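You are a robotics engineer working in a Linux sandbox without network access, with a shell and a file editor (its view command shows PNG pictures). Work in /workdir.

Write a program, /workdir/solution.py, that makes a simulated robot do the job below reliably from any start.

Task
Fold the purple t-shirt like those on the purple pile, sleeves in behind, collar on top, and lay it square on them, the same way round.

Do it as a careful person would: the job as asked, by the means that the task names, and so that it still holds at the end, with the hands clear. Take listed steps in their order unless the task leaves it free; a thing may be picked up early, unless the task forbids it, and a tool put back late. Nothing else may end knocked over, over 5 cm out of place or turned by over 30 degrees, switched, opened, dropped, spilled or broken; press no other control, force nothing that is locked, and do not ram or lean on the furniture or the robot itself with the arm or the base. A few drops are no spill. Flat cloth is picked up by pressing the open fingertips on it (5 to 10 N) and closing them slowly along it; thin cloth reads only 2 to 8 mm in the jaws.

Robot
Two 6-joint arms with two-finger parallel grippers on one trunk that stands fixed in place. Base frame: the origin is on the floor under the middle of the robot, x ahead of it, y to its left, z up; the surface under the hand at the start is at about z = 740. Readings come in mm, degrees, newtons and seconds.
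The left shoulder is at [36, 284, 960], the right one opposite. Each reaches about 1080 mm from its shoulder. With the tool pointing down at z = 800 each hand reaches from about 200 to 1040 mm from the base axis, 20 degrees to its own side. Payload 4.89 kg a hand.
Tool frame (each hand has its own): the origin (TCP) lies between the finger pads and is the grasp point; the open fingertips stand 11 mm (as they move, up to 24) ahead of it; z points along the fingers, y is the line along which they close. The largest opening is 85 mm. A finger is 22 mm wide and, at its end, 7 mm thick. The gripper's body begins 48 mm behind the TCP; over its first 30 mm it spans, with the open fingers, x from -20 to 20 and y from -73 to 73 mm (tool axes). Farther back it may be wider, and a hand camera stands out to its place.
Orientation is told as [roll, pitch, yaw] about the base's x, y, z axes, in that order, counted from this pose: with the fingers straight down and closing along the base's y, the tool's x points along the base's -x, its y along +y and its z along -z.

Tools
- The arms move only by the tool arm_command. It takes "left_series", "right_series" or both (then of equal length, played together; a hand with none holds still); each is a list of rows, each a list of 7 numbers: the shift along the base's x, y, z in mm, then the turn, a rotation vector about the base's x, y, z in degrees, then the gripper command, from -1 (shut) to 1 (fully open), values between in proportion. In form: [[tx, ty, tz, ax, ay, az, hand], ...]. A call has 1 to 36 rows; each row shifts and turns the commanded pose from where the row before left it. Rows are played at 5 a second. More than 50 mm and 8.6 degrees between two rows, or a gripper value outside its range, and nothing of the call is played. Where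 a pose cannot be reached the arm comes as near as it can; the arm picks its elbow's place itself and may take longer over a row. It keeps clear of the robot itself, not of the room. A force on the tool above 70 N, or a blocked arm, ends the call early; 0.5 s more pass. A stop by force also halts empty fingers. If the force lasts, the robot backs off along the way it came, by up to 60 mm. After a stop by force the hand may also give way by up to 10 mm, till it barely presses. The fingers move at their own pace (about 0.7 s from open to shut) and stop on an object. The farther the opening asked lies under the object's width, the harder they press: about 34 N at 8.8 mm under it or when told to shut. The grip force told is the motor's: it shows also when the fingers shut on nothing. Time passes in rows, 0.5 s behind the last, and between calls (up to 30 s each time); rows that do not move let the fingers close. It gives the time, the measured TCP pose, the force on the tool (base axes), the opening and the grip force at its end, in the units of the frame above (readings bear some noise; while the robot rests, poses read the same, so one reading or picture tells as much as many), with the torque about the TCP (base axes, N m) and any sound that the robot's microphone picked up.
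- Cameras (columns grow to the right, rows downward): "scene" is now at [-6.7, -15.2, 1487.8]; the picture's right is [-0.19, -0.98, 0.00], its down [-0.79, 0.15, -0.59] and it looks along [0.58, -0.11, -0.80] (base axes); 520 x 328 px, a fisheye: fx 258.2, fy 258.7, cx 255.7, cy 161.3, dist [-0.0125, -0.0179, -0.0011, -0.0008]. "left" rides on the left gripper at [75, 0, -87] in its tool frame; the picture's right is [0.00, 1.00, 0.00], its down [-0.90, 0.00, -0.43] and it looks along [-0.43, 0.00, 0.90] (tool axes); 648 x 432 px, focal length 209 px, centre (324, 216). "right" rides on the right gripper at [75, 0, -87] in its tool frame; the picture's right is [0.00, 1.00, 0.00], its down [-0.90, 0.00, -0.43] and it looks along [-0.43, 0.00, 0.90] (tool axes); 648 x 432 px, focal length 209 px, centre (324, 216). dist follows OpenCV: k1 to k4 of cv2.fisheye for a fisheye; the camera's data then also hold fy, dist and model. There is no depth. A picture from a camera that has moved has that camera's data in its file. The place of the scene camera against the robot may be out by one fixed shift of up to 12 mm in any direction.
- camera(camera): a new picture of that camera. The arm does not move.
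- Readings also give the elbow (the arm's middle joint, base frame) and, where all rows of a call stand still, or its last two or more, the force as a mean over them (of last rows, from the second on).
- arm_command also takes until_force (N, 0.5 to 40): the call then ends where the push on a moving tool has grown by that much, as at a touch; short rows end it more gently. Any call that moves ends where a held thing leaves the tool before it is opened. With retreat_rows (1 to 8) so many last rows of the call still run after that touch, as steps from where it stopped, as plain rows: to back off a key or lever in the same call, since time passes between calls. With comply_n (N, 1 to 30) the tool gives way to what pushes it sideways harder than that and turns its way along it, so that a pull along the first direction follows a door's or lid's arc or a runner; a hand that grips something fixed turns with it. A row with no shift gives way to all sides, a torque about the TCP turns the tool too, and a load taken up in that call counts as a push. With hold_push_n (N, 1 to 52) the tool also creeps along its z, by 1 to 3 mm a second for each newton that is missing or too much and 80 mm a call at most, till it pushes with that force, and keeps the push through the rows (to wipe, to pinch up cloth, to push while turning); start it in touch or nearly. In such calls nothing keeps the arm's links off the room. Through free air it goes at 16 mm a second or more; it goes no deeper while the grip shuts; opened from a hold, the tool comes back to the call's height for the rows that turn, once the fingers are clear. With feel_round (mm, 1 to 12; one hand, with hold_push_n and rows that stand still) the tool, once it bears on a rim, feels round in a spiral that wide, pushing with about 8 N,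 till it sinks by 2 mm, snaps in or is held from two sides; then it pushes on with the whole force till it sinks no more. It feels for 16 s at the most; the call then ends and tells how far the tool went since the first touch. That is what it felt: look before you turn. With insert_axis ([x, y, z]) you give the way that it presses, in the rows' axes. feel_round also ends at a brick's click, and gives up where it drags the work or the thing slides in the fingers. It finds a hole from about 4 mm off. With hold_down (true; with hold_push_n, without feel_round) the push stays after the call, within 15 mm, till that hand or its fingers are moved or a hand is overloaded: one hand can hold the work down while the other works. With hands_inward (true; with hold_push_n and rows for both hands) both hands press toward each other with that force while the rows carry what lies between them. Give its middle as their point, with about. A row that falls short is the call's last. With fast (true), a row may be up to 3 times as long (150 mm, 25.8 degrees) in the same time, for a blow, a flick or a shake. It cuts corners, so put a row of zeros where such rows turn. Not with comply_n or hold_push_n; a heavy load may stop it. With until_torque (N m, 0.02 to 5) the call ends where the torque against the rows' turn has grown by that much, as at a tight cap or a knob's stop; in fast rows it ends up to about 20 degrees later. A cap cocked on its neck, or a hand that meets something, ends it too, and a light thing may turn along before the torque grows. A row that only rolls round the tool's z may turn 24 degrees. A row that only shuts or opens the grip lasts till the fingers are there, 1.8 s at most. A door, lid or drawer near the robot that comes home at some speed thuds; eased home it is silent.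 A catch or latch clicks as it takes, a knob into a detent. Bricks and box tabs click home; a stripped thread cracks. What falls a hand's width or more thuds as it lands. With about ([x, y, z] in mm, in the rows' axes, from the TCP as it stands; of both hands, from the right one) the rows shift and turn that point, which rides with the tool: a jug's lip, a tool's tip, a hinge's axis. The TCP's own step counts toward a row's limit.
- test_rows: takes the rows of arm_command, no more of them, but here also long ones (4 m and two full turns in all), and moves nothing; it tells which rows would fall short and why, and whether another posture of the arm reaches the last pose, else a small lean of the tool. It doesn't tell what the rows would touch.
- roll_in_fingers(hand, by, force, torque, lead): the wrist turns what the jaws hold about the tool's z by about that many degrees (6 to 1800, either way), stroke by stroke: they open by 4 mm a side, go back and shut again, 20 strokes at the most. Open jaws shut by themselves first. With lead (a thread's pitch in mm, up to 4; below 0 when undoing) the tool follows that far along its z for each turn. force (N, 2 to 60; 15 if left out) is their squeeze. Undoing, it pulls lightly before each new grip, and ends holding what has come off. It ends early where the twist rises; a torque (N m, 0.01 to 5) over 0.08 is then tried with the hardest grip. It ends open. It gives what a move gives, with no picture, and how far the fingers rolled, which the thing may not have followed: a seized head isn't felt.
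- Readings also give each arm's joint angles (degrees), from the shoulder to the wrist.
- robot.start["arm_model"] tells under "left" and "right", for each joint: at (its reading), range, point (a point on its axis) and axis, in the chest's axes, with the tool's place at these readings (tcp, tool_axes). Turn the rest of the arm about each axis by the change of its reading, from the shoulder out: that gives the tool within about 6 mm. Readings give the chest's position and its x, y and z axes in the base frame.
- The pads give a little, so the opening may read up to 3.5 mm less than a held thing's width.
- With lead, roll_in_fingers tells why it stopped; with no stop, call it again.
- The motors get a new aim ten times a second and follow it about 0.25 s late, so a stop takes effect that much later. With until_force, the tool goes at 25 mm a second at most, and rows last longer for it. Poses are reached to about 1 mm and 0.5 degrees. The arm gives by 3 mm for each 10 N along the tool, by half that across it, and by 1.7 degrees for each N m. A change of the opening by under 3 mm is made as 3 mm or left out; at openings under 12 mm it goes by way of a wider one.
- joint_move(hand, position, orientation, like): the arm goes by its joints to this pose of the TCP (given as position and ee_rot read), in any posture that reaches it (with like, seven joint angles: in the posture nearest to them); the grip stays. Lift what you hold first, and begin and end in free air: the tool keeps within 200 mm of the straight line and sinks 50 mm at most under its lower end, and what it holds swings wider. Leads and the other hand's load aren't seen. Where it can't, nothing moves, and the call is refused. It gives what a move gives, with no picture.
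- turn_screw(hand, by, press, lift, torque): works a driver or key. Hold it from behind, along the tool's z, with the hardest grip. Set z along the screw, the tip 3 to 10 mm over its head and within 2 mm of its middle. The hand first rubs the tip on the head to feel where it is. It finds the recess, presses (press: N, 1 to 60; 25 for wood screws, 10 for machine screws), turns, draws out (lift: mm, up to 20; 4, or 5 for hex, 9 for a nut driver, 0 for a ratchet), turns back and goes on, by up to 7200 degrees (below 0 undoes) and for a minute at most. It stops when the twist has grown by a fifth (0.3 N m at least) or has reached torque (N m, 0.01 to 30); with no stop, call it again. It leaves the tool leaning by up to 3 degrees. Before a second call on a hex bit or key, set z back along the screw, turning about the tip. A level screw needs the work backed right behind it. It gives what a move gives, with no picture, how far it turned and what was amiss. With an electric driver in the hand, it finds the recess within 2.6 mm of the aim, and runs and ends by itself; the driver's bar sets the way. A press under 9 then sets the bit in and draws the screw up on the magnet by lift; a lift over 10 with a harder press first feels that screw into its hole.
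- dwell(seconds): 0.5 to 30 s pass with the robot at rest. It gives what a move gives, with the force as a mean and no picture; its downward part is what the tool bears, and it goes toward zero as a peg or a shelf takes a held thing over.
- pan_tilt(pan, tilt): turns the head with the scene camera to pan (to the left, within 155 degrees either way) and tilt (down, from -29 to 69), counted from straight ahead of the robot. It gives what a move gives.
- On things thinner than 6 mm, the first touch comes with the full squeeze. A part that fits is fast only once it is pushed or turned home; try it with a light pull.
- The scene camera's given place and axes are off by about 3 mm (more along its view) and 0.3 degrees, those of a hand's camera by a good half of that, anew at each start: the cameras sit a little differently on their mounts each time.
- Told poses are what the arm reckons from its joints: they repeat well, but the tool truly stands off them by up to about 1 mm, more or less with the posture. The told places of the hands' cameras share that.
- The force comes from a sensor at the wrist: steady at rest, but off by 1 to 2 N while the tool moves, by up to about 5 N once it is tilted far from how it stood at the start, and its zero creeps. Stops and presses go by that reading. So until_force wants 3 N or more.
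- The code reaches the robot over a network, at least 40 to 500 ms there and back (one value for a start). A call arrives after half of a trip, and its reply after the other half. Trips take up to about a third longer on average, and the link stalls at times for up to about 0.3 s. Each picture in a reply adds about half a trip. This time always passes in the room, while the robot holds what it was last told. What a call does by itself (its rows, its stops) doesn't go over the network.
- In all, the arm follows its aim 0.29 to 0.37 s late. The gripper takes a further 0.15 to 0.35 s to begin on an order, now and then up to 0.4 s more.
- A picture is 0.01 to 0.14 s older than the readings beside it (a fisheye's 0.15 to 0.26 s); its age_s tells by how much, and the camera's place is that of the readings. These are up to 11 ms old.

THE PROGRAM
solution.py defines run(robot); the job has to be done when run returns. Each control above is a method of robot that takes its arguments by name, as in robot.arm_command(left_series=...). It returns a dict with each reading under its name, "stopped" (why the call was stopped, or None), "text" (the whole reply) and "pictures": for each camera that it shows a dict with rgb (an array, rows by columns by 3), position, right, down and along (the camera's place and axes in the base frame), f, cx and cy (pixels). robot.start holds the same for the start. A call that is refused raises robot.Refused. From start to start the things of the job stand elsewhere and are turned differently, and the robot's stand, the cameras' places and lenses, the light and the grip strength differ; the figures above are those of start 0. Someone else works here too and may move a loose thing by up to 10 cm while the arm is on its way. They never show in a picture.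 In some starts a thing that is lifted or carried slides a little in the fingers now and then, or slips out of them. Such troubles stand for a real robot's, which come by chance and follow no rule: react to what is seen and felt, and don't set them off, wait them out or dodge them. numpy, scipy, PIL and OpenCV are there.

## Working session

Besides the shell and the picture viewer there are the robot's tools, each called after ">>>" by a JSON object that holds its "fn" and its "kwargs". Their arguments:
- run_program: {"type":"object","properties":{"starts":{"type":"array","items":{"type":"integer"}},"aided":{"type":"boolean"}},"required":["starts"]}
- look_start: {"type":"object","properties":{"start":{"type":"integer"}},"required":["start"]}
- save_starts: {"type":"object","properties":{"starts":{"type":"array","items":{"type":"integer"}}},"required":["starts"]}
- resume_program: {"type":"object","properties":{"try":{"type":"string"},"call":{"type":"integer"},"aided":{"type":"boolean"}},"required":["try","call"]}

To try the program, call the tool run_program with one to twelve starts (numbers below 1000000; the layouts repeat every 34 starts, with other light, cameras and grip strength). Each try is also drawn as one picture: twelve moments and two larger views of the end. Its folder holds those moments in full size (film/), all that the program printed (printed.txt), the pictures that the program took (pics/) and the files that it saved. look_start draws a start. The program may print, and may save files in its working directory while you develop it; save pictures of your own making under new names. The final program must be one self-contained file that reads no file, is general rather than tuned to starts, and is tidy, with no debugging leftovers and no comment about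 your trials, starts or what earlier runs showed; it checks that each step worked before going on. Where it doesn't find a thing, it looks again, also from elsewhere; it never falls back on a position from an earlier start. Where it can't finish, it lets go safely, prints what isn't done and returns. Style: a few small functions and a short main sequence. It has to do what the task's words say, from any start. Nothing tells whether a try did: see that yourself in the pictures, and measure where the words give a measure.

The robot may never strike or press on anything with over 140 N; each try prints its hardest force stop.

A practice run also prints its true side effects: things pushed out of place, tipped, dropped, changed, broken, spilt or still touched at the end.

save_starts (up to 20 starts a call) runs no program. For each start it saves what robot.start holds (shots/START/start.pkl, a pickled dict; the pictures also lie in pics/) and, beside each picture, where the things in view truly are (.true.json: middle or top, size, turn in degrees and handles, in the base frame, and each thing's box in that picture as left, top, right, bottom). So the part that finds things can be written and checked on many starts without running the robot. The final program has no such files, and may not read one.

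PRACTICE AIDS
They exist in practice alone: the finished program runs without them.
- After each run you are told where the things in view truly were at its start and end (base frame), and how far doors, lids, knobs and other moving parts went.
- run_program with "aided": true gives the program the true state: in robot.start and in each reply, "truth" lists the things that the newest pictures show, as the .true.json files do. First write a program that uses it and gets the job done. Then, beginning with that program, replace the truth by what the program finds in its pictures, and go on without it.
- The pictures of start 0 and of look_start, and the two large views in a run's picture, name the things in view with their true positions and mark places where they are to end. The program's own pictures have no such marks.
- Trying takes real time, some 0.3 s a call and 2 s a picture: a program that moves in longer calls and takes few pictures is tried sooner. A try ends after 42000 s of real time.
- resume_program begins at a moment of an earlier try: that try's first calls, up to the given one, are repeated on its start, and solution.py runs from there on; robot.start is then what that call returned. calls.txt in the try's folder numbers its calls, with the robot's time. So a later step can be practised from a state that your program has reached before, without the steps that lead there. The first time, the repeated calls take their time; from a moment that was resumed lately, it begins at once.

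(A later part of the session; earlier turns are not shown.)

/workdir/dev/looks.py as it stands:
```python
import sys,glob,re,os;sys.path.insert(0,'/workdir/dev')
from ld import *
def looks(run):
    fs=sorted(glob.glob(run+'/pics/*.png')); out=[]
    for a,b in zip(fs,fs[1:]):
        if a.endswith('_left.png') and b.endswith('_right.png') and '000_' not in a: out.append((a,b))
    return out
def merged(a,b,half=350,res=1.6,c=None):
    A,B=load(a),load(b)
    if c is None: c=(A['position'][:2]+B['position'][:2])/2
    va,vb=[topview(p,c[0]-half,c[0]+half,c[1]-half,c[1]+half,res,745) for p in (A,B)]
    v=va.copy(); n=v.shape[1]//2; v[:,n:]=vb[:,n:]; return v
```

```bash
cd /workdir; for s in 0 2 4 5 8 11 15 17 22 24 26 30; do echo "--- $s"; grep '^==' runs/012_start$s/log.txt | cut -c1-220; tail -1 runs/012_start$s/log.txt | cut -c1-80; done | head -300
```

```text
--- 0
== {'tries': 6, 'relax': [3, 5], 'line': 107, 'tilt1': 35, 'first_tol': 45, 'width': 210, 'hemgrip': 'corner', 'back2': 15, 'tilt2': 30, 'strip_tol': 55, 'land3': 48, 'tilt3': 25, 'packet_tol': 70, 'open4': 46, 'push4': 
== LOOK 0 area 34437.5 print 900.0 support 279 Box(centre=array([877.6,  68.6]), heading=np.float64(173.01279950037218), length=0, width=0)
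== hold 330 [454.  44. 650. -15.] [417.  76. 215. 110.] 0.0
== lay 0.0 Box(centre=array([497.8, 276.9]), heading=-60, length=0, width=0) 1 301.5723480031702
== LOOK 1 area 107950.0 print 0.0 support 466 Box(centre=array([440. , 100.9]), heading=np.float64(22.045793979258004), length=0, width=0)
== hold 450 [398. 256. 567.   8.] [  20.  160.   83. -134.] 0.0
== lay 0.3 Box(centre=array([372.3, 202.6]), heading=-15, length=0, width=0) 1 324.672655681415
== LOOK 2 area 134175.0 print 0.0 support 762 Box(centre=array([488.9, -74.2]), heading=np.float64(94.58197285705062), length=0, width=0)
== hold 400 [585. 336. 638. -31.] [ 401. -129.   31. -152.] 0.0
== print pixels 1
== lay 0.0 Box(centre=array([397.3, 202.4]), heading=-15, length=0, width=0) 1 401.71297459275803
== LOOK 3 area 134425.0 print 1562.5 support 822 Box(centre=array([459.7, -27. ]), heading=np.float64(82.2785359898865), length=0, width=0)
== side 1 left 0.0 [408.  18.] 0.1
== side 1 right 0.0 [408.  18.] 49.4
== side -1 left 1.0 [414.  14.] 0.5
== side -1 right 1.0 [414.  14.] 104.5
== plan 0.5174116431295182 Box(centre=array([746.1, -24.5]), heading=np.int64(170), length=0, width=0)
== second Box(centre=array([748.2, -31.8]), heading=np.float64(169.89407282262346), length=0, width=0) edge [-98.9 -97.4] smooth 0.16666666666666666 area 131518.75
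== TROUBLE the first side is not folded straight
== LOOK 4 area 131306.25 print 0.0 support 668 Box(centre=array([748.2, -31.8]), heading=np.float64(169.8455688719507), length=0, width=0)
== hold 400 [365. 177. 774. 115.] [ 414. -138.    1. -149.] 0.010896705887219593
== print pixels 0
== lay 0.0 Box(centre=array([422.5, 227.3]), heading=-15, length=0, width=0) 1 415.0916941850847
== LOOK 5 area 134981.25 print 3568.75 support 812 Box(centre=array([481.2,   1.9]), heading=np.float64(77.9200405230448), length=0, width=0)
== side 1 left 0.0 [413.  23.] 0.1
== side 1 right 0.0 [413.  23.] 84.4
== side -1 left 0.92 [417.  18.] 0.5
== side -1 right 0.92 [417.  18.] 89.3
== plan 0.5174116431295182 Box(centre=array([746.1, -24.5]), heading=np.int64(170), length=0, width=0)
== second Box(centre=array([750.3, -34.9]), heading=np.float64(165.99419293644954), length=0, width=0) edge [ -97.8 -130.7] smooth 1.0 area 132368.75
== grips ('left', 'right') [ 349. -115.    3.  -45.] [347.  84.  17.  20.]
== strip Box(centre=array([542. ,  19.7]), heading=np.float64(170.72603569043844), length=np.float64(449.5779200614764), width=np.float64(226.11772140251404)) out 22.442021493188463 off [215.3  -2.5]
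== slide 0 0.0 {'left': np.float64(427.1314243060451), 'right': np.float64(447.8228066899514)} {'left': np.float64(-90.0), 'right': np.float64(90.0)}
== hem 2.6016115161294553 [-115.2  115.4]
== packet Box(centre=array([644. ,   7.2]), heading=np.float64(346.8313014933761), length=np.float64(228.78400696498755), width=np.float64(238.71785931808165)) out 3.022085291256758 print 4237.5 [-61.7 -15.6]
== pile Box(centre=array([ 498.4, -315.8]), heading=np.float64(12.28903998179005), length=np.float64(212.9964410576447), width=np.float64(195.68646413623344))
== corners {'left': array([95.4, 90. ]), 'right': array([ 95.9, -90. ])}
#118 camera scene
--- 2
== {'tries': 6, 'relax': [3, 5], 'line': 107, 'tilt1': 0, 'first_tol': 45, 'width': 210, 'hemgrip': 'side', 'back2': 15, 'tilt2': 30, 'strip_tol': 55, 'land3': 48, 'tilt3': 25, 'packet_tol': 70, 'open4': 46, 'push4': 8, 
== LOOK 0 area 34687.5 print 1181.25 support 277 Box(centre=array([802.7, 206.4]), heading=np.float64(173.8550072605472), length=0, width=0)
== hold 330 [376. 178. 574. 120.] [422.  74. 218. 110.] 0.0
== lay 0.0 Box(centre=array([770.8, 121.2]), heading=165, length=0, width=0) -1 281.51155176164286
== LOOK 1 area 107443.75 print 4487.5 support 452 Box(centre=array([472.3, 306. ]), heading=np.float64(329.9713589554869), length=0, width=0)
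== hold 330 [490. 323. 751.  -1.] [   7.   23.  395. -127.] 0.0
== lay 0.0 Box(centre=array([746.5, 246.3]), heading=180, length=0, width=0) -1 426.75309807661796
== LOOK 2 area 91475.0 print 125.0 support 609 Box(centre=array([791.1, 470.5]), heading=np.float64(259.37284213809835), length=0, width=0)
== hold 330 [647. 499. 756.  36.] [  -1. -147.  433.   45.] 0.0
== lay 0.0 Box(centre=array([771.7, 271.2]), heading=180, length=0, width=0) -1 515.0650614560017
== LOOK 3 area 73506.25 print 0.0 support 295 Box(centre=array([932.1, 438.3]), heading=np.float64(243.71927662227324), length=0, width=0)
== hold 330 [775. 522. 777.  19.] [  -5. -178.  445.   47.] 0.0
== lay 0.0 Box(centre=array([746.7, 271.3]), heading=180, length=0, width=0) -1 503.695177795934
== LOOK 4 area 74400.0 print 0.0 support 298 Box(centre=array([882.9, 421.1]), heading=np.float64(218.60345175237703), length=0, width=0)
== hold 330 [748. 518. 752.  22.] [  45. -160.  352.  230.] 0.0
== lay 0.0 Box(centre=array([746.7, 271.3]), heading=180, length=0, width=0) -1 504.34764585508435
== LOOK 5 area 72150.0 print 0.0 support 311 Box(centre=array([883.5, 420.3]), heading=np.float64(217.73506557064084), length=0, width=0)
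== LOOK 5 area 72150.0 print 0.0 support 311 Box(centre=array([883.5, 420.3]), h
--- 4
== {'tries': 6, 'relax': [3, 5], 'line': 107, 'tilt1': 20, 'first_tol': 45, 'width': 210, 'hemgrip': 'corner', 'back2': 15, 'tilt2': 0, 'strip_tol': 55, 'land3': 48, 'tilt3': 25, 'packet_tol': 70, 'open4': 46, 'push4': 8
== LOOK 0 area 34825.0 print 787.5 support 265 Box(centre=array([825.8, 131.4]), heading=np.float64(174.10728958753097), length=0, width=0)
== hold 330 [399. 105. 583.   7.] [422.  70. 229. 149.] 0.0
== lay 0.0 Box(centre=array([398., 299.]), heading=-45, length=0, width=0) 1 240.2865589594861
== LOOK 1 area 90381.25 print 0.0 support 346 Box(centre=array([387.2,  95.6]), heading=np.float64(37.734543168432005), length=0, width=0)
== hold 450 [321. 226. 547.  90.] [  28.  143.  123. -102.] 0.22222660212124482
== lay 0.1 Box(centre=array([348., 274.]), heading=-15, length=0, width=0) 1 329.4394612187423
== LOOK 2 area 94056.25 print 0.0 support 402 Box(centre=array([438.1,  13.3]), heading=np.float64(100.15906999609709), length=0, width=0)
== hold 450 [336.  73. 576.  57.] [  77.   90.   18. -144.] 0.0
== lay 0.3 Box(centre=array([373., 249.]), heading=-30, length=0, width=0) 1 260.1264747238806
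== LOOK 3 area 130556.25 print 0.0 support 728 Box(centre=array([350.9, 292.7]), heading=np.float64(341.77052690372443), length=0, width=0)
== hold 400 [694.  38. 304. 145.] [ 405. -134.    2. -155.] 0.007537935860455036
== print pixels 0
== lay 0.0 Box(centre=array([423., 324.]), heading=-30, length=0, width=0) 1 395.89091079500633
== LOOK 4 area 107356.25 print 0.0 support 564 Box(centre=array([357.8, 284.3]), heading=np.float64(343.2386759615927), length=0, width=0)
== hold 400 [713.  38. 308. 134.] [ 411. -133.   -4. -158.] 0.03213664889335632
== TROUBLE a pinch missed the cloth
== LOOK 5 area 107362.5 print 0.0 support 524 Box(centre=array([358.1, 285.6]), heading=np.float64(343.06307626022226), length=0, width=0)
== LOOK 5 area 107362.5 print 0.0 support 524 Box(centre=array([358.1, 285.6]), 
--- 5
== {'tries': 6, 'relax': [3, 5], 'line': 107, 'tilt1': 35, 'first_tol': 45, 'width': 210, 'hemgrip': 'side', 'back2': 15, 'tilt2': 0, 'strip_tol': 55, 'land3': 48, 'tilt3': 0, 'packet_tol': 70, 'open4': 46, 'push4': 8, '
== LOOK 0 area 34712.5 print 800.0 support 272 Box(centre=array([854.1,  72.8]), heading=np.float64(163.74288993933038), length=0, width=0)
== hold 330 [430. 117. 616.  27.] [420.  77. 216. 110.] 0.0
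== lay 0.0 Box(centre=array([763.,  74.]), heading=165, length=0, width=0) -1 296.1054541116584
== LOOK 1 area 106056.25 print 4237.5 support 424 Box(centre=array([478.2, 257.7]), heading=np.float64(328.098455489159), length=0, width=0)
== hold 330 [606. 332. 735. -52.] [  69.  131.  382. -127.] 0.0
== lay 0.0 Box(centre=array([788., 224.]), heading=180, length=0, width=0) -1 491.13168470449506
== LOOK 2 area 95612.5 print 918.75 support 455 Box(centre=array([686.3, 424. ]), heading=np.float64(298.41823484943563), length=0, width=0)
== hold 400 [563. 335. 771.  -2.] [  20. -151.  415. -129.] 0.0
== print pixels 2
== lay 0.0 Box(centre=array([438., 274.]), heading=-15, length=0, width=0) 1 410.76922189139765
== LOOK 3 area 123675.0 print 4093.75 support 677 Box(centre=array([629. , 425.8]), heading=np.float64(242.76687094416866), length=0, width=0)
== side 1 left 0.41 [394.  13.] 79.8
== side 1 right 0.41 [394.  13.] 0.3
== side -1 left 0.0 [409.  27.] 58.0
== side -1 right 0.0 [409.  27.] 0.9
== hold 400 [762. 346. 565.  21.] [ 10. 155. 390. 128.] 0.0
== print pixels 474
== lay 0.0 Box(centre=array([863., 174.]), heading=165, length=0, width=0) -1 393.35431099950677
== LOOK 4 area 165068.75 print 4768.75 support 1071 Box(centre=array([786.7, 394.3]), heading=np.float64(248.8246247586168), length=0, width=0)
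== side 1 left 0.0 [411. -19.] 84.4
== side 1 right 0.0 [411. -19.] 0.3
== side -1 left 0.88 [410.  13.] 74.8
== side -1 right 0.88 [410.  13.] 0.9
== plan 1.2869048507810867 Box(centre=array([788., 349.]), heading=np.int64(230), length=0, width=0)
== second Box(centre=array([803. , 338.1]), heading=np.float64(225.67515402044936), length=0, width=0) edge [ -83.6 -116. ] smooth 0.0 area 134556.25
== TROUBLE the first side is not folded straight
== LOOK 5 area 134287.5 print 0.0 support 619 Box(centre=array([803. , 337.8]), heading=np.float64(225.59489978839858), length=0, width=0)
== LOOK 5 area 134287.5 print 0.0 support 619 Box(centre=array([803. , 337.8]), 
--- 8
== {'tries': 6, 'relax': [3, 5], 'line': 107, 'tilt1': 0, 'first_tol': 45, 'width': 210, 'hemgrip': 'corner', 'back2': 15, 'tilt2': 30, 'strip_tol': 55, 'land3': 48, 'tilt3': 0, 'packet_tol': 70, 'open4': 46, 'push4': 8,
== LOOK 0 area 34468.75 print 756.25 support 305 Box(centre=array([846.8,  82.3]), heading=np.float64(167.0231933319873), length=0, width=0)
== hold 330 [531. 114. 447. -70.] [315.  40. 356. 238.] 0.0
== lay 0.0 Box(centre=array([702.,  53.]), heading=165, length=0, width=0) -1 211.06637367228063
== LOOK 1 area 62612.5 print 618.75 support 359 Box(centre=array([719.5,  72.4]), heading=np.float64(168.75204888658973), length=0, width=0)
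== hold 330 [672. 213. 465. -26.] [  74. -129.  230.  146.] 0.0
== lay 0.0 Box(centre=array([752., 128.]), heading=165, length=0, width=0) -1 356.64356838818276
== LOOK 2 area 131100.0 print 0.0 support 761 Box(centre=array([571.4, -37.3]), heading=np.float64(81.37352257013222), length=0, width=0)
== hold 400 [756. 322. 731. -42.] [ 383. -129.   19. -158.] 0.0
== print pixels 2
== lay 0.0 Box(centre=array([402., 278.]), heading=-15, length=0, width=0) 1 374.20191972588606
== LOOK 3 area 134662.5 print 3993.75 support 680 Box(centre=array([525.2,  67.6]), heading=np.float64(84.12585802859995), length=0, width=0)
== side 1 left 0.63 [411.  17.] 0.0
== side 1 right 0.63 [411.  17.] 86.8
== side -1 left 0.0 [416.  20.] 1.0
== side -1 right 0.0 [416.  20.] 60.6
== hold 400 [448. 479. 355. 103.] [401. 119.  18. 173.] 0.0
== print pixels 1
== lay 0.0 Box(centre=array([427., 328.]), heading=-15, length=0, width=0) 1 429.23305526106157
== LOOK 4 area 139143.75 print 4718.75 support 699 Box(centre=array([523.6,  88.7]), heading=np.float64(84.42266236440506), length=0, width=0)
== side 1 left 0.0 [411.  14.] 0.0
== side 1 right 0.0 [411.  14.] 82.0
== side -1 left 0.0 [418.  25.] 1.0
== side -1 right 0.0 [418.  25.] 60.3
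== hold 400 [469. 496. 363. 122.] [400.  94.  18. 164.] 0.0
== print pixels 0
== lay 0.0 Box(centre=array([427., 303.]), heading=-15, length=0, width=0) 1 394.78533480447646
== LOOK 5 area 132556.25 print 4612.5 support 536 Box(centre=array([528.6,  69. ]), heading=np.float64(81.26264639735017), length=0, width=0)
== side 1 left 0.0 [412.  15.] 0.0
== side 1 right 0.0 [412.  15.] 90.5
== side -1 left 0.0 [413.  50.] 1.0
== side -1 right 0.0 [413.  50.] 56.9
== side -1 right 0.0 [413.  50.] 56.9
--- 11
== {'tries': 6, 'relax': [3, 5], 'line': 107, 'tilt1': 20, 'first_tol': 45, 'width': 210, 'hemgrip': 'side', 'back2': 15, 'tilt2': 30, 'strip_tol': 55, 'land3': 48, 'tilt3': 0, 'packet_tol': 70, 'open4': 46, 'push4': 8, 
== LOOK 0 area 33906.25 print 725.0 support 277 Box(centre=array([897.6, 138.3]), heading=np.float64(173.42081691089575), length=0, width=0)
== hold 330 [473. 104. 673.  50.] [418.  82. 213. 114.] 0.0
== lay 0.0 Box(centre=array([727.,  43.]), heading=165, length=0, width=0) -1 284.1391501399245
== LOOK 1 area 102737.5 print 3925.0 support 527 Box(centre=array([404.6, 139.2]), heading=np.float64(343.3362393463084), length=0, width=0)
== hold 450 [474. 255. 423.  69.] [ 34. 131.  38. -62.] 0.0
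== lay 0.2 Box(centre=array([802., 218.]), heading=195, length=0, width=0) -1 195.21758166246957
== LOOK 2 area 97531.25 print 0.0 support 392 Box(centre=array([714.4,  26.1]), heading=np.float64(119.00803187702806), length=0, width=0)
== hold 450 [833. 116. 615.  -2.] [  21. -147.   23.  100.] 0.0
== lay 0.3 Box(centre=array([527., 443.]), heading=-60, length=0, width=0) 1 262.4742007775269
== LOOK 3 area 134893.75 print 5218.75 support 886 Box(centre=array([825.3, 477.3]), heading=np.float64(217.45282786815193), length=0, width=0)
== side 1 left 0.0 [410.  69.] 69.9
== side 1 right 0.0 [410.  69.] 0.0
== side -1 left 0.0 [414.  90.] 79.2
== side -1 right 0.0 [414.  90.] 0.9
== hold 400 [843. 318. 583. 130.] [ 83. 137. 403. 128.] 0.0
== print pixels 514
== lay 0.0 Box(centre=array([802.,  43.]), heading=150, length=0, width=0) -1 329.6530045705348
== LOOK 4 area 149393.75 print 5081.25 support 995 Box(centre=array([813.5, 307.3]), heading=np.float64(236.3624523996481), length=0, width=0)
== side 1 left 0.0 [412.  47.] 59.5
== side 1 right 0.0 [412.  47.] 0.0
== side -1 left 0.75 [414.   6.] 92.5
== side -1 right 0.75 [414.   6.] 0.9
== plan 1.0504714721178432 Box(centre=array([777., 343.]), heading=np.int64(230), length=0, width=0)
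== second Box(centre=array([739.5, 377.7]), heading=np.float64(235.9211203961357), length=0, width=0) edge [-162.9 -104.1] smooth 0.23076923076923078 area 136543.75
== TROUBLE the first side is not folded straight
== LOOK 5 area 137043.75 print 0.0 support 535 Box(centre=array([732.8, 382.6]), heading=np.float64(236.57353832642193), length=0, width=0)
== LOOK 5 area 137043.75 print 0.0 support 535 Box(centre=array([732.8, 382.6]),
--- 15
== {'tries': 6, 'relax': [3, 5], 'line': 107, 'tilt1': 35, 'first_tol': 45, 'width': 210, 'hemgrip': 'corner', 'back2': 15, 'tilt2': 0, 'strip_tol': 55, 'land3': 48, 'tilt3': 25, 'packet_tol': 70, 'open4': 58, 'push4': 8
== LOOK 0 area 34500.0 print 1243.75 support 274 Box(centre=array([968.8, 149.9]), heading=np.float64(177.45984626700292), length=0, width=0)
== hold 330 [546.  95. 733.  10.] [420.  73. 230. 150.] 0.0
== lay 0.0 Box(centre=array([770.5,  49.1]), heading=165, length=0, width=0) -1 231.7601404552946
== LOOK 1 area 98787.5 print 3981.25 support 346 Box(centre=array([794.3,  56.8]), heading=np.float64(164.77792600396953), length=0, width=0)
== hold 450 [809. 181. 762. -48.] [  18. -124.    4.  109.] 0.0
== lay 0.8 Box(centre=array([846.5, -24.9]), heading=135, length=0, width=0) -1 252.1170181033405
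== LOOK 2 area 133056.25 print 4212.5 support 754 Box(centre=array([700.1, 323.1]), heading=np.float64(281.87759146037524), length=0, width=0)
== side 1 left 0.0 [365.  28.] 81.9
== side 1 right 0.0 [365.  28.] 0.4
== side -1 left 0.06 [398.  15.] 62.9
== side -1 right 0.06 [398.  15.] 0.6
== hold 400 [556. 274. 664. -80.] [  18. -151.  387. -118.] 0.0
== print pixels 1
== lay 0.0 Box(centre=array([467.6, 270.2]), heading=-15, length=0, width=0) 1 392.6888302017057
== LOOK 3 area 164262.5 print 5212.5 support 1146 Box(centre=array([656.3, 436.6]), heading=np.float64(258.53783039696464), length=0, width=0)
== side 1 left 0.88 [409.  13.] 60.2
== side 1 right 0.88 [409.  13.] 0.4
== side -1 left 0.17 [429.   6.] 82.3
== side -1 right 0.17 [429.   6.] 0.6
== plan 0.9995829008507424 Box(centre=array([816.6, 349.8]), heading=np.int64(210), length=0, width=0)
== second Box(centre=array([798.3, 360.5]), heading=np.float64(214.0294612088112), length=0, width=0) edge [ -88.7 -117.4] smooth 0.0 area 134712.5
== TROUBLE the first side is not folded straight
== LOOK 4 area 134643.75 print 0.0 support 517 Box(centre=array([854.1, 308.3]), heading=np.float64(212.62523665429114), length=0, width=0)
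== hold 400 [765. 436. 402. 199.] [   7. -155.  440. -152.] 0.0
== print pixels 543
== lay 0.0 Box(centre=array([868.5, 200.4]), heading=165, length=0, width=0) -1 445.220956218261
== LOOK 5 area 130056.25 print 4300.0 support 717 Box(centre=array([817.7, 429.1]), heading=np.float64(265.69828828651913), length=0, width=0)
== side 1 left 0.0 [398.  16.] 151.1
== side 1 right 0.0 [398.  16.] 0.6
== side -1 left 0.0 [428.   5.] 80.5
== side -1 right 0.0 [428.   5.] 0.6
== side -1 right 0.0 [428.   5.] 0.6
--- 17
== {'tries': 6, 'relax': [3, 5], 'line': 107, 'tilt1': 0, 'first_tol': 45, 'width': 210, 'hemgrip': 'side', 'back2': 15, 'tilt2': 0, 'strip_tol': 55, 'land3': 48, 'tilt3': 25, 'packet_tol': 70, 'open4': 58, 'push4': 8, '
== LOOK 0 area 34125.0 print 162.5 support 287 Box(centre=array([ 793.4, -159.7]), heading=np.float64(140.1498031624022), length=0, width=0)
== hold 330 [ 418.   48.  559. -101.] [421.  81. 217. 105.] 0.0
== lay 0.0 Box(centre=array([465.3, 215.7]), heading=-60, length=0, width=0) 1 285.8625109835425
== LOOK 1 area 105793.75 print 0.0 support 461 Box(centre=array([705.6,  -8. ]), heading=np.float64(141.88611296113274), length=0, width=0)
== hold 450 [784. 122. 567. -37.] [  19. -151.   91.  108.] 0.0
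== lay 0.1 Box(centre=array([365.8, 139.9]), heading=-15, length=0, width=0) 1 301.0087787190369
== LOOK 2 area 119581.25 print 5500.0 support 784 Box(centre=array([284.6, 152.7]), heading=np.float64(327.49694954766784), length=0, width=0)
== side 1 left 0.0 [412.  53.] 0.7
== side 1 right 0.0 [412.  53.] 0.0
== side -1 left 0.0 [397. 111.] 0.2
== side -1 right 0.0 [397. 111.] 0.2
== hold 400 [399. 269. 692.  43.] [ 34. 159. 403. 127.] 0.0
== print pixels 524
== lay 0.0 Box(centre=array([816.4,  68.4]), heading=150, length=0, width=0) -1 381.05221465429634
== LOOK 3 area 143825.0 print 5512.5 support 991 Box(centre=array([800.3, 309.1]), heading=np.float64(238.3758100583577), length=0, width=0)
== side 1 left 0.58 [407.  23.] 72.9
== side 1 right 0.58 [407.  23.] 0.0
== side -1 left 0.0 [410.  55.] 91.7
== side -1 right 0.0 [410.  55.] 0.2
== hold 400 [929. 222. 694. -96.] [  7. 156. 400. 122.] 0.010518962873899007
== print pixels 533
== lay 0.0 Box(centre=array([816.2,  93.4]), heading=150, length=0, width=0) -1 411.0260568326296
== LOOK 4 area 146587.5 print 5406.25 support 883 Box(centre=array([788.4, 330.9]), heading=np.float64(245.5998988582734), length=0, width=0)
== side 1 left 0.0 [406.  22.] 68.4
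== side 1 right 0.0 [406.  22.] 0.0
== side -1 left 0.0 [413.   3.] 102.1
== side -1 right 0.0 [413.   3.] 0.2
== hold 400 [919. 268. 728. -75.] [  4. 145. 395. 113.] 0.0
== print pixels 542
== lay 0.0 Box(centre=array([791.4,  68.2]), heading=150, length=0, width=0) -1 401.51578582225795
== LOOK 5 area 152618.75 print 5168.75 support 960 Box(centre=array([757.9, 310.5]), heading=np.float64(247.28123791732932), length=0, width=0)
== side 1 left 0.63 [410.  16.] 77.3
== side 1 right 0.63 [410.  16.] 0.0
== side -1 left 0.0 [427.  10.] 83.9
== side -1 right 0.0 [427.  10.] 0.2
== plan 0.0025668884600886276 Box(centre=array([765.4, 193. ]), heading=np.int64(190), length=0, width=0)
== second Box(centre=array([718. , 120.6]), heading=np.float64(171.47493316671955), length=0, width=0) edge [-177.4  -47.3] smooth 0.0 area 123125.0
== TROUBLE the first side is not folded straight
#76 arm_co  t=165.9 real=5371 l(552 234 1306|-0 0 -90|F -1 0 0|o 33.6) r(552 -25
--- 22
== {'tries': 6, 'relax': [3, 5], 'line': 107, 'tilt1': 20, 'first_tol': 45, 'width': 210, 'hemgrip': 'corner', 'back2': 15, 'tilt2': 30, 'strip_tol': 55, 'land3': 48, 'tilt3': 25, 'packet_tol': 70, 'open4': 58, 'push4': 
== LOOK 0 area 33943.75 print 156.25 support 281 Box(centre=array([818.2, -83.2]), heading=np.float64(156.34096666087657), length=0, width=0)
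== hold 330 [402.  13. 577. -96.] [420.  79. 216. 109.] 0.0
== lay 0.0 Box(centre=array([469.1, 223.7]), heading=-60, length=0, width=0) 1 278.7223691650611
== LOOK 1 area 96050.0 print 0.0 support 434 Box(centre=array([690.4, 200.7]), heading=np.float64(219.17107111711377), length=0, width=0)
== hold 450 [595. 285. 762.  87.] [  21. -126.   16.  134.] 0.0
== lay 0.0 Box(centre=array([798.1,  82.6]), heading=180, length=0, width=0) -1 274.0361605569194
== LOOK 2 area 127050.0 print 0.0 support 672 Box(centre=array([759.7, -84.7]), heading=np.float64(112.68942251914632), length=0, width=0)
== hold 400 [ 483.  236.  630. -118.] [403. 132.  19. 132.] 0.0
== print pixels 137
== lay 0.0 Box(centre=array([800.1,   7.6]), heading=150, length=0, width=0) -1 409.46025610778173
== LOOK 3 area 135531.25 print 3406.25 support 668 Box(centre=array([553.2, -96.4]), heading=np.float64(54.08922463365072), length=0, width=0)
== side 1 left 0.0 [402.  42.] 0.0
== side 1 right 0.0 [402.  42.] 81.9
== side -1 left 0.0 [402.  18.] 0.2
== side -1 right 0.0 [402.  18.] 76.5
== hold 400 [ 894.  168.  693. -174.] [ 414. -121.   20. -159.] 0.0
== print pixels 215
== lay 0.0 Box(centre=array([800.1,   7.6]), heading=150, length=0, width=0) -1 410.78098936494644
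== LOOK 4 area 136718.75 print 3762.5 support 645 Box(centre=array([565.7, -89.7]), heading=np.float64(56.72266401451955), length=0, width=0)
== side 1 left 0.0 [406.  42.] 0.0
== side 1 right 0.0 [406.  42.] 91.8
== side -1 left 0.0 [442.  14.] 0.2
== side -1 right 0.0 [442.  14.] 100.0
== hold 400 [ 900.  189.  706. -159.] [ 416. -127.   20. -156.] 0.0
== print pixels 253
== lay 0.0 Box(centre=array([800.1,   7.6]), heading=150, length=0, width=0) -1 401.79725893820563
== LOOK 5 area 134625.0 print 3718.75 support 696 Box(centre=array([ 566.4, -100. ]), heading=np.float64(54.424779793449694), length=0, width=0)
== side 1 left 0.0 [403.  35.] 0.0
== side 1 right 0.0 [403.  35.] 87.8
== side -1 left 0.0 [411.  17.] 0.2
== side -1 right 0.0 [411.  17.] 79.3
== side -1 right 0.0 [411.  17.] 79.3
--- 24
== {'tries': 6, 'relax': [3, 5], 'line': 107, 'tilt1': 35, 'first_tol': 45, 'width': 210, 'hemgrip': 'side', 'back2': 15, 'tilt2': 30, 'strip_tol': 55, 'land3': 48, 'tilt3': 0, 'packet_tol': 70, 'open4': 58, 'push4': 8, 
== LOOK 0 area 33968.75 print 318.75 support 299 Box(centre=array([867. , -79.2]), heading=np.float64(164.45404038996057), length=0, width=0)
== hold 330 [ 468.  -19.  536. -213.] [400.  49. 283. 218.] 0.0
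== lay 0.0 Box(centre=array([458., 185.]), heading=-60, length=0, width=0) 1 241.65992329930495
== LOOK 1 area 47518.75 print 0.0 support 330 Box(centre=array([467.3, 195.2]), heading=np.float64(291.36984627481434), length=0, width=0)
== hold 330 [674.  96. 341. 117.] [ 167.  157.   27. -146.] 0.0
== lay 0.0 Box(centre=array([383.,  60.]), heading=0, length=0, width=0) 1 430.5616193501491
== LOOK 2 area 132518.75 print 0.0 support 683 Box(centre=array([ 486.7, -152.6]), heading=np.float64(97.80098773365745), length=0, width=0)
== hold 400 [ 562.  278.  634. -112.] [ 416. -133.   20. -152.] 0.0
== print pixels 4
== lay 0.0 Box(centre=array([408., 135.]), heading=-15, length=0, width=0) 1 412.7301982687102
== LOOK 3 area 138968.75 print 2112.5 support 755 Box(centre=array([459.1, -77.5]), heading=np.float64(77.75154813446137), length=0, width=0)
== side 1 left 0.0 [409.   5.] 0.1
== side 1 right 0.0 [409.   5.] 32.1
== side -1 left 0.5 [420.  15.] 0.2
== side -1 right 0.5 [420.  15.] 88.9
== hold 400 [673. 297. 629. -84.] [ 411. -129.   30. -167.] 0.0
== print pixels 402
== lay 0.0 Box(centre=array([808.,  60.]), heading=150, length=0, width=0) -1 409.1423367776748
```

```bash
cd /workdir; cat dev/seq.py; cat dev/pinches.py
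```

```text
import sys,re;sys.path[:0]=['/workdir/dev','/workdir/mock']
from looks import *
def top(p,c,half,res,z): return topview(p,c[0]-half,c[0]+half,c[1]-half,c[1]+half,res,z)[...,::-1].copy()
def pile_of(run):
    m=re.findall(r'== pile Box\(centre=array\(\[\s*([-\d.]+)\s*,\s*([-\d.]+)\s*\]\), heading=(?:np.float64\()?([-\d.]+)',open(run+'/log.txt').read())
    return tuple(map(float,m[-1])) if m else None
if __name__=='__main__':
    b=sys.argv[1]; runs=['runs/%s_start%s'%(b,s) for s in sys.argv[2:]] or sorted(glob.glob('runs/%s_start*'%b),key=lambda r:int(r.split('start')[1])); ims=[];lab=[];N=7
    for r in runs:
        L=looks(r)[1:]; row=[merged(a,b,340,2.4)[...,::-1] for a,b in L]; l=[r.split('start')[1]+' '+a[-12:-9] for a,b in L]
        P=pile_of(r)
        if P: row.append(top(load(sorted(glob.glob(r+'/pics/*right.png'))[-1]),P,190,380/283,795)); l.append('end')
        row=row[-N:]; l=l[-N:]; ims+=row+[np.zeros((9,9,3),np.uint8)]*(N-len(row)); lab+=l+['']*(N-len(l))
    cv2.imwrite('/tmp/m.png',mont(ims,N,None,lab))
import sys,re;sys.path[:0]=['/workdir/dev']
from seq import *
def rows(run):
    out=[]
    for l in open(run+'/log.txt'):
        m=re.match(r'#(\d+) (\w+)',l)
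        if not m: continue
        H=re.findall(r'[lr]\(([^|]*)\|([^|]*)\|F ([^|]*)\|o ([-\d.]+)\)',l)
        out.append((int(m[1]),l,[(np.array(a.split(),float),np.array(b.split(),float),np.array(c.split(),float),float(d)) for a,b,c,d in H]))
    return out
def pinches(run):
    R=rows(run); L=looks(run); k=-1; prev=None; out=[]; last=''
    for n,l,H in R:
        if 'camera right' in l and 'camera left' in last: k+=1
        last=l
        if not H: continue
        if prev:
            for i in (0,1):
                if prev[i][3]>20 and H[i][3]<15 and H[i][0][2]<900: out.append((n,i,L[k],H[i],prev[i][3]))
        prev=H
    return out
def tile(look,h,w,half=70,res=0.9):
    p,r,F,o=h; M=rot(r).as_matrix()@np.diag([-1.,1,-1]); tip=p+22*M[:,2]
    cams=[load(f) for f in look]; cam=min(cams,key=lambda c:np.linalg.norm(c['position'][:2]+c['along'][:2]*60-tip[:2]))
    im=top(cam,tip,half,res,748)
    for s in (1,-1):
        q=np.array([tip+M[:,1]*s*(w/2+b)+M[:,0]*a for a,b in((-11,0),(11,0),(11,7),(-11,7))])
        px=np.c_[(tip[1]+half-q[:,1])/res,(tip[0]+half-q[:,0])/res]; cv2.polylines(im,[px.astype(np.int32)],True,(0,255,0) if o>0.8 else (0,0,255),1)
    return im
if __name__=='__main__':
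    b=sys.argv[1]; last=int(sys.argv[2]); ims=[];lab=[]
    for r in sorted(glob.glob('runs/%s_start*'%b),key=lambda r:int(r.split('start')[1])):
        for n,i,look,h,w in pinches(r)[-last:]:
            ims.append(tile(look,h,w)); lab.append('%s#%d %.1f z%.0f'%(r.split('start')[1],n,h[3],h[0][2]-764))
    cv2.imwrite('/tmp/m.png',mont(ims,12,None,lab))
```

```bash
cd /workdir; rm -f /tmp/m.png; python3 dev/seq.py 012 0 2 4 5 8 11; cp /tmp/m.png /tmp/m1.png; rm /tmp/m.png; python3 dev/seq.py 012 15 17 22 24 26 30; cp /tmp/m.png /tmp/m2.png; for s in 24 26 30; do echo "--- $s"; grep '^==' runs/012_start$s/log.txt | cut -c1-200 | grep -v '^== side'; done | tail -75
```

```text
--- 24
== {'tries': 6, 'relax': [3, 5], 'line': 107, 'tilt1': 35, 'first_tol': 45, 'width': 210, 'hemgrip': 'side', 'back2': 15, 'tilt2': 30, 'strip_tol': 55, 'land3': 48, 'tilt3': 0, 'packet_tol': 70, 'open
== LOOK 0 area 33968.75 print 318.75 support 299 Box(centre=array([867. , -79.2]), heading=np.float64(164.45404038996057), length=0, width=0)
== hold 330 [ 468.  -19.  536. -213.] [400.  49. 283. 218.] 0.0
== lay 0.0 Box(centre=array([458., 185.]), heading=-60, length=0, width=0) 1 241.65992329930495
== LOOK 1 area 47518.75 print 0.0 support 330 Box(centre=array([467.3, 195.2]), heading=np.float64(291.36984627481434), length=0, width=0)
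== hold 330 [674.  96. 341. 117.] [ 167.  157.   27. -146.] 0.0
== lay 0.0 Box(centre=array([383.,  60.]), heading=0, length=0, width=0) 1 430.5616193501491
== LOOK 2 area 132518.75 print 0.0 support 683 Box(centre=array([ 486.7, -152.6]), heading=np.float64(97.80098773365745), length=0, width=0)
== hold 400 [ 562.  278.  634. -112.] [ 416. -133.   20. -152.] 0.0
== print pixels 4
== lay 0.0 Box(centre=array([408., 135.]), heading=-15, length=0, width=0) 1 412.7301982687102
== LOOK 3 area 138968.75 print 2112.5 support 755 Box(centre=array([459.1, -77.5]), heading=np.float64(77.75154813446137), length=0, width=0)
== hold 400 [673. 297. 629. -84.] [ 411. -129.   30. -167.] 0.0
== print pixels 402
== lay 0.0 Box(centre=array([808.,  60.]), heading=150, length=0, width=0) -1 409.1423367776748
== LOOK 4 area 154106.25 print 4837.5 support 864 Box(centre=array([586.9, -61. ]), heading=np.float64(59.903995019457994), length=0, width=0)
== hold 400 [678. 364. 465.  22.] [413. 135.  10. 147.] 0.0
== print pixels 5
== lay 0.0 Box(centre=array([408., 135.]), heading=-15, length=0, width=0) 1 406.61135662867343
== LOOK 5 area 162750.0 print 5250.0 support 1172 Box(centre=array([495.8, -98.4]), heading=np.float64(77.30696004663706), length=0, width=0)
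== plan 0.08901098662236068 Box(centre=array([783., -40.]), heading=np.int64(150), length=0, width=0)
== second Box(centre=array([776.5,  -7.2]), heading=np.float64(153.53635278642966), length=0, width=0) edge [ -82.1 -110.6] smooth 0.0 area 134068.75
== TROUBLE the first side is not folded straight
--- 26
== {'tries': 6, 'relax': [3, 5], 'line': 107, 'tilt1': 0, 'first_tol': 45, 'width': 210, 'hemgrip': 'corner', 'back2': 15, 'tilt2': 0, 'strip_tol': 55, 'land3': 48, 'tilt3': 0, 'packet_tol': 70, 'open
== LOOK 0 area 35006.25 print 981.25 support 280 Box(centre=array([774.5, 109.1]), heading=np.float64(167.69010630775588), length=0, width=0)
== hold 330 [347. 126. 541.  52.] [422.  75. 216. 106.] 0.0
== lay 0.0 Box(centre=array([416.5, 280.2]), heading=-45, length=0, width=0) 1 301.7438617569558
== LOOK 1 area 105181.25 print 0.0 support 480 Box(centre=array([416.5, 304.8]), heading=np.float64(317.76444583578376), length=0, width=0)
== hold 450 [530. 386. 318. 180.] [  29.  136.   11. -158.] 0.0
== lay 0.3 Box(centre=array([366.4, 255.4]), heading=-15, length=0, width=0) 1 311.65191218827096
== LOOK 2 area 122187.5 print 0.0 support 483 Box(centre=array([680.9, 336.1]), heading=np.float64(200.5781993020684), length=0, width=0)
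== hold 400 [707. 185. 344.  69.] [ 28. 150. 410. 132.] 0.0
== print pixels 4
== lay 0.0 Box(centre=array([416.8, 355.2]), heading=-30, length=0, width=0) 1 416.98079423065406
== LOOK 3 area 145481.25 print 3556.25 support 739 Box(centre=array([653.9, 456.3]), heading=np.float64(233.1288049722092), length=0, width=0)
== hold 400 [523. 536. 312. 192.] [  14. -153.  416. -115.] 0.0
== print pixels 2
== lay 0.0 Box(centre=array([416.8, 355.2]), heading=-30, length=0, width=0) 1 422.4225602189174
== LOOK 4 area 148125.0 print 3825.0 support 717 Box(centre=array([641.5, 460.3]), heading=np.float64(236.62144632239622), length=0, width=0)
== hold 400 [503. 532. 312. 181.] [  16. -155.  415. -121.] 0.0
== print pixels 1
== lay 0.0 Box(centre=array([416.7, 330.2]), heading=-30, length=0, width=0) 1 404.5285850016301
== LOOK 5 area 148812.5 print 4187.5 support 763 Box(centre=array([649.7, 435.3]), heading=np.float64(236.06838141635993), length=0, width=0)
--- 30
== {'tries': 6, 'relax': [3, 5], 'line': 107, 'tilt1': 20, 'first_tol': 45, 'width': 210, 'hemgrip': 'side', 'back2': 15, 'tilt2': 0, 'strip_tol': 55, 'land3': 48, 'tilt3': 0, 'packet_tol': 70, 'open4
== LOOK 0 area 33356.25 print 50.0 support 288 Box(centre=array([745.5, -50.5]), heading=np.float64(148.20421695012016), length=0, width=0)
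== hold 330 [348.  98. 506. -30.] [416.  83. 214. 109.] 0.0
== lay 0.0 Box(centre=array([488. , 249.4]), heading=-60, length=0, width=0) 1 287.3907642933483
== LOOK 1 area 98662.5 print 0.0 support 403 Box(centre=array([713.2, 225. ]), heading=np.float64(215.94563565743846), length=0, width=0)
== hold 450 [618. 315. 779. 117.] [  24. -129.   10.  126.] 0.020083940875781314
== lay 0.1 Box(centre=array([337.2, 150.5]), heading=-15, length=0, width=0) 1 269.52018095690863
== LOOK 2 area 126131.25 print 4881.25 support 777 Box(centre=array([322.1, -20. ]), heading=np.float64(52.81758143284716), length=0, width=0)
== plan 0.26325456040776474 Box(centre=array([736. , -27.4]), heading=np.int64(170), length=0, width=0)
== second Box(centre=array([733.5, -14.3]), heading=np.float64(173.56527500655565), length=0, width=0) edge [-115.3  -90.6] smooth 0.41025641025641024 area 131893.75
== grips ('left', 'right') [ 336. -119.   56.  -72.] [331.  87.  56.  40.]
== strip Box(centre=array([515.2,  19.7]), heading=np.float64(172.36395894022144), length=np.float64(447.4894669529394), width=np.float64(209.21962793555522)) out 15.034420106160724 off [220.7  -9.3]
== slide 0 0.0 {'left': np.float64(431.97682134951754), 'right': np.float64(431.86748333291564)} {'left': np.float64(-82.60981396777761), 'right': np.float64(82.60981396777761)}
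== missed
== strip Box(centre=array([511.9,  21.3]), heading=np.float64(172.25858210347434), length=np.float64(447.6056986654743), width=np.float64(210.41259744267012)) out 18.099372283189325 off [224.2 -10.5]
== slide 0 0.0 {'left': np.float64(434.62987396963587), 'right': np.float64(423.32308934399066)} {'left': np.float64(-83.20629872133506), 'right': np.float64(83.20629872133506)}
== missed
== strip Box(centre=array([512.4,  21.4]), heading=np.float64(172.32440122816706), length=np.float64(446.33541264562365), width=np.float64(211.2446099634225)) out 18.56670817557182 off [223.7 -10.7]
== slide 0 0.0 {'left': np.float64(434.40921181508565), 'right': np.float64(418.3280619489866)} {'left': np.float64(-83.62230498171125), 'right': np.float64(83.62230498171125)}
== TROUBLE the cloth slipped, or a hand was stopped
== LOOK 3 area 59362.5 print 0.0 support 277 Box(centre=array([ 927.6, -203.2]), heading=np.float64(122.94312245063954), length=0, width=0)
== hold 330 [ 587.  124.  799. -275.] [459. 108.   9. 147.] 0.0
== lay 0.0 Box(centre=array([761.9,  97.4]), heading=165, length=0, width=0) -1 499.60556575106796
== LOOK 4 area 94312.5 print 0.0 support 422 Box(centre=array([853.5, -81. ]), heading=np.float64(128.89072543917553), length=0, width=0)
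== hold 330 [ 800.  336.  696. -138.] [ 359. -220.   54.  159.] 0.0
== lay 0.0 Box(centre=array([761.9,  97.4]), heading=165, length=0, width=0) -1 492.6397901234215
== LOOK 5 area 94987.5 print 0.0 support 480 Box(centre=array([673.8, 296.1]), heading=np.float64(286.86967214178145), length=0, width=0)
```

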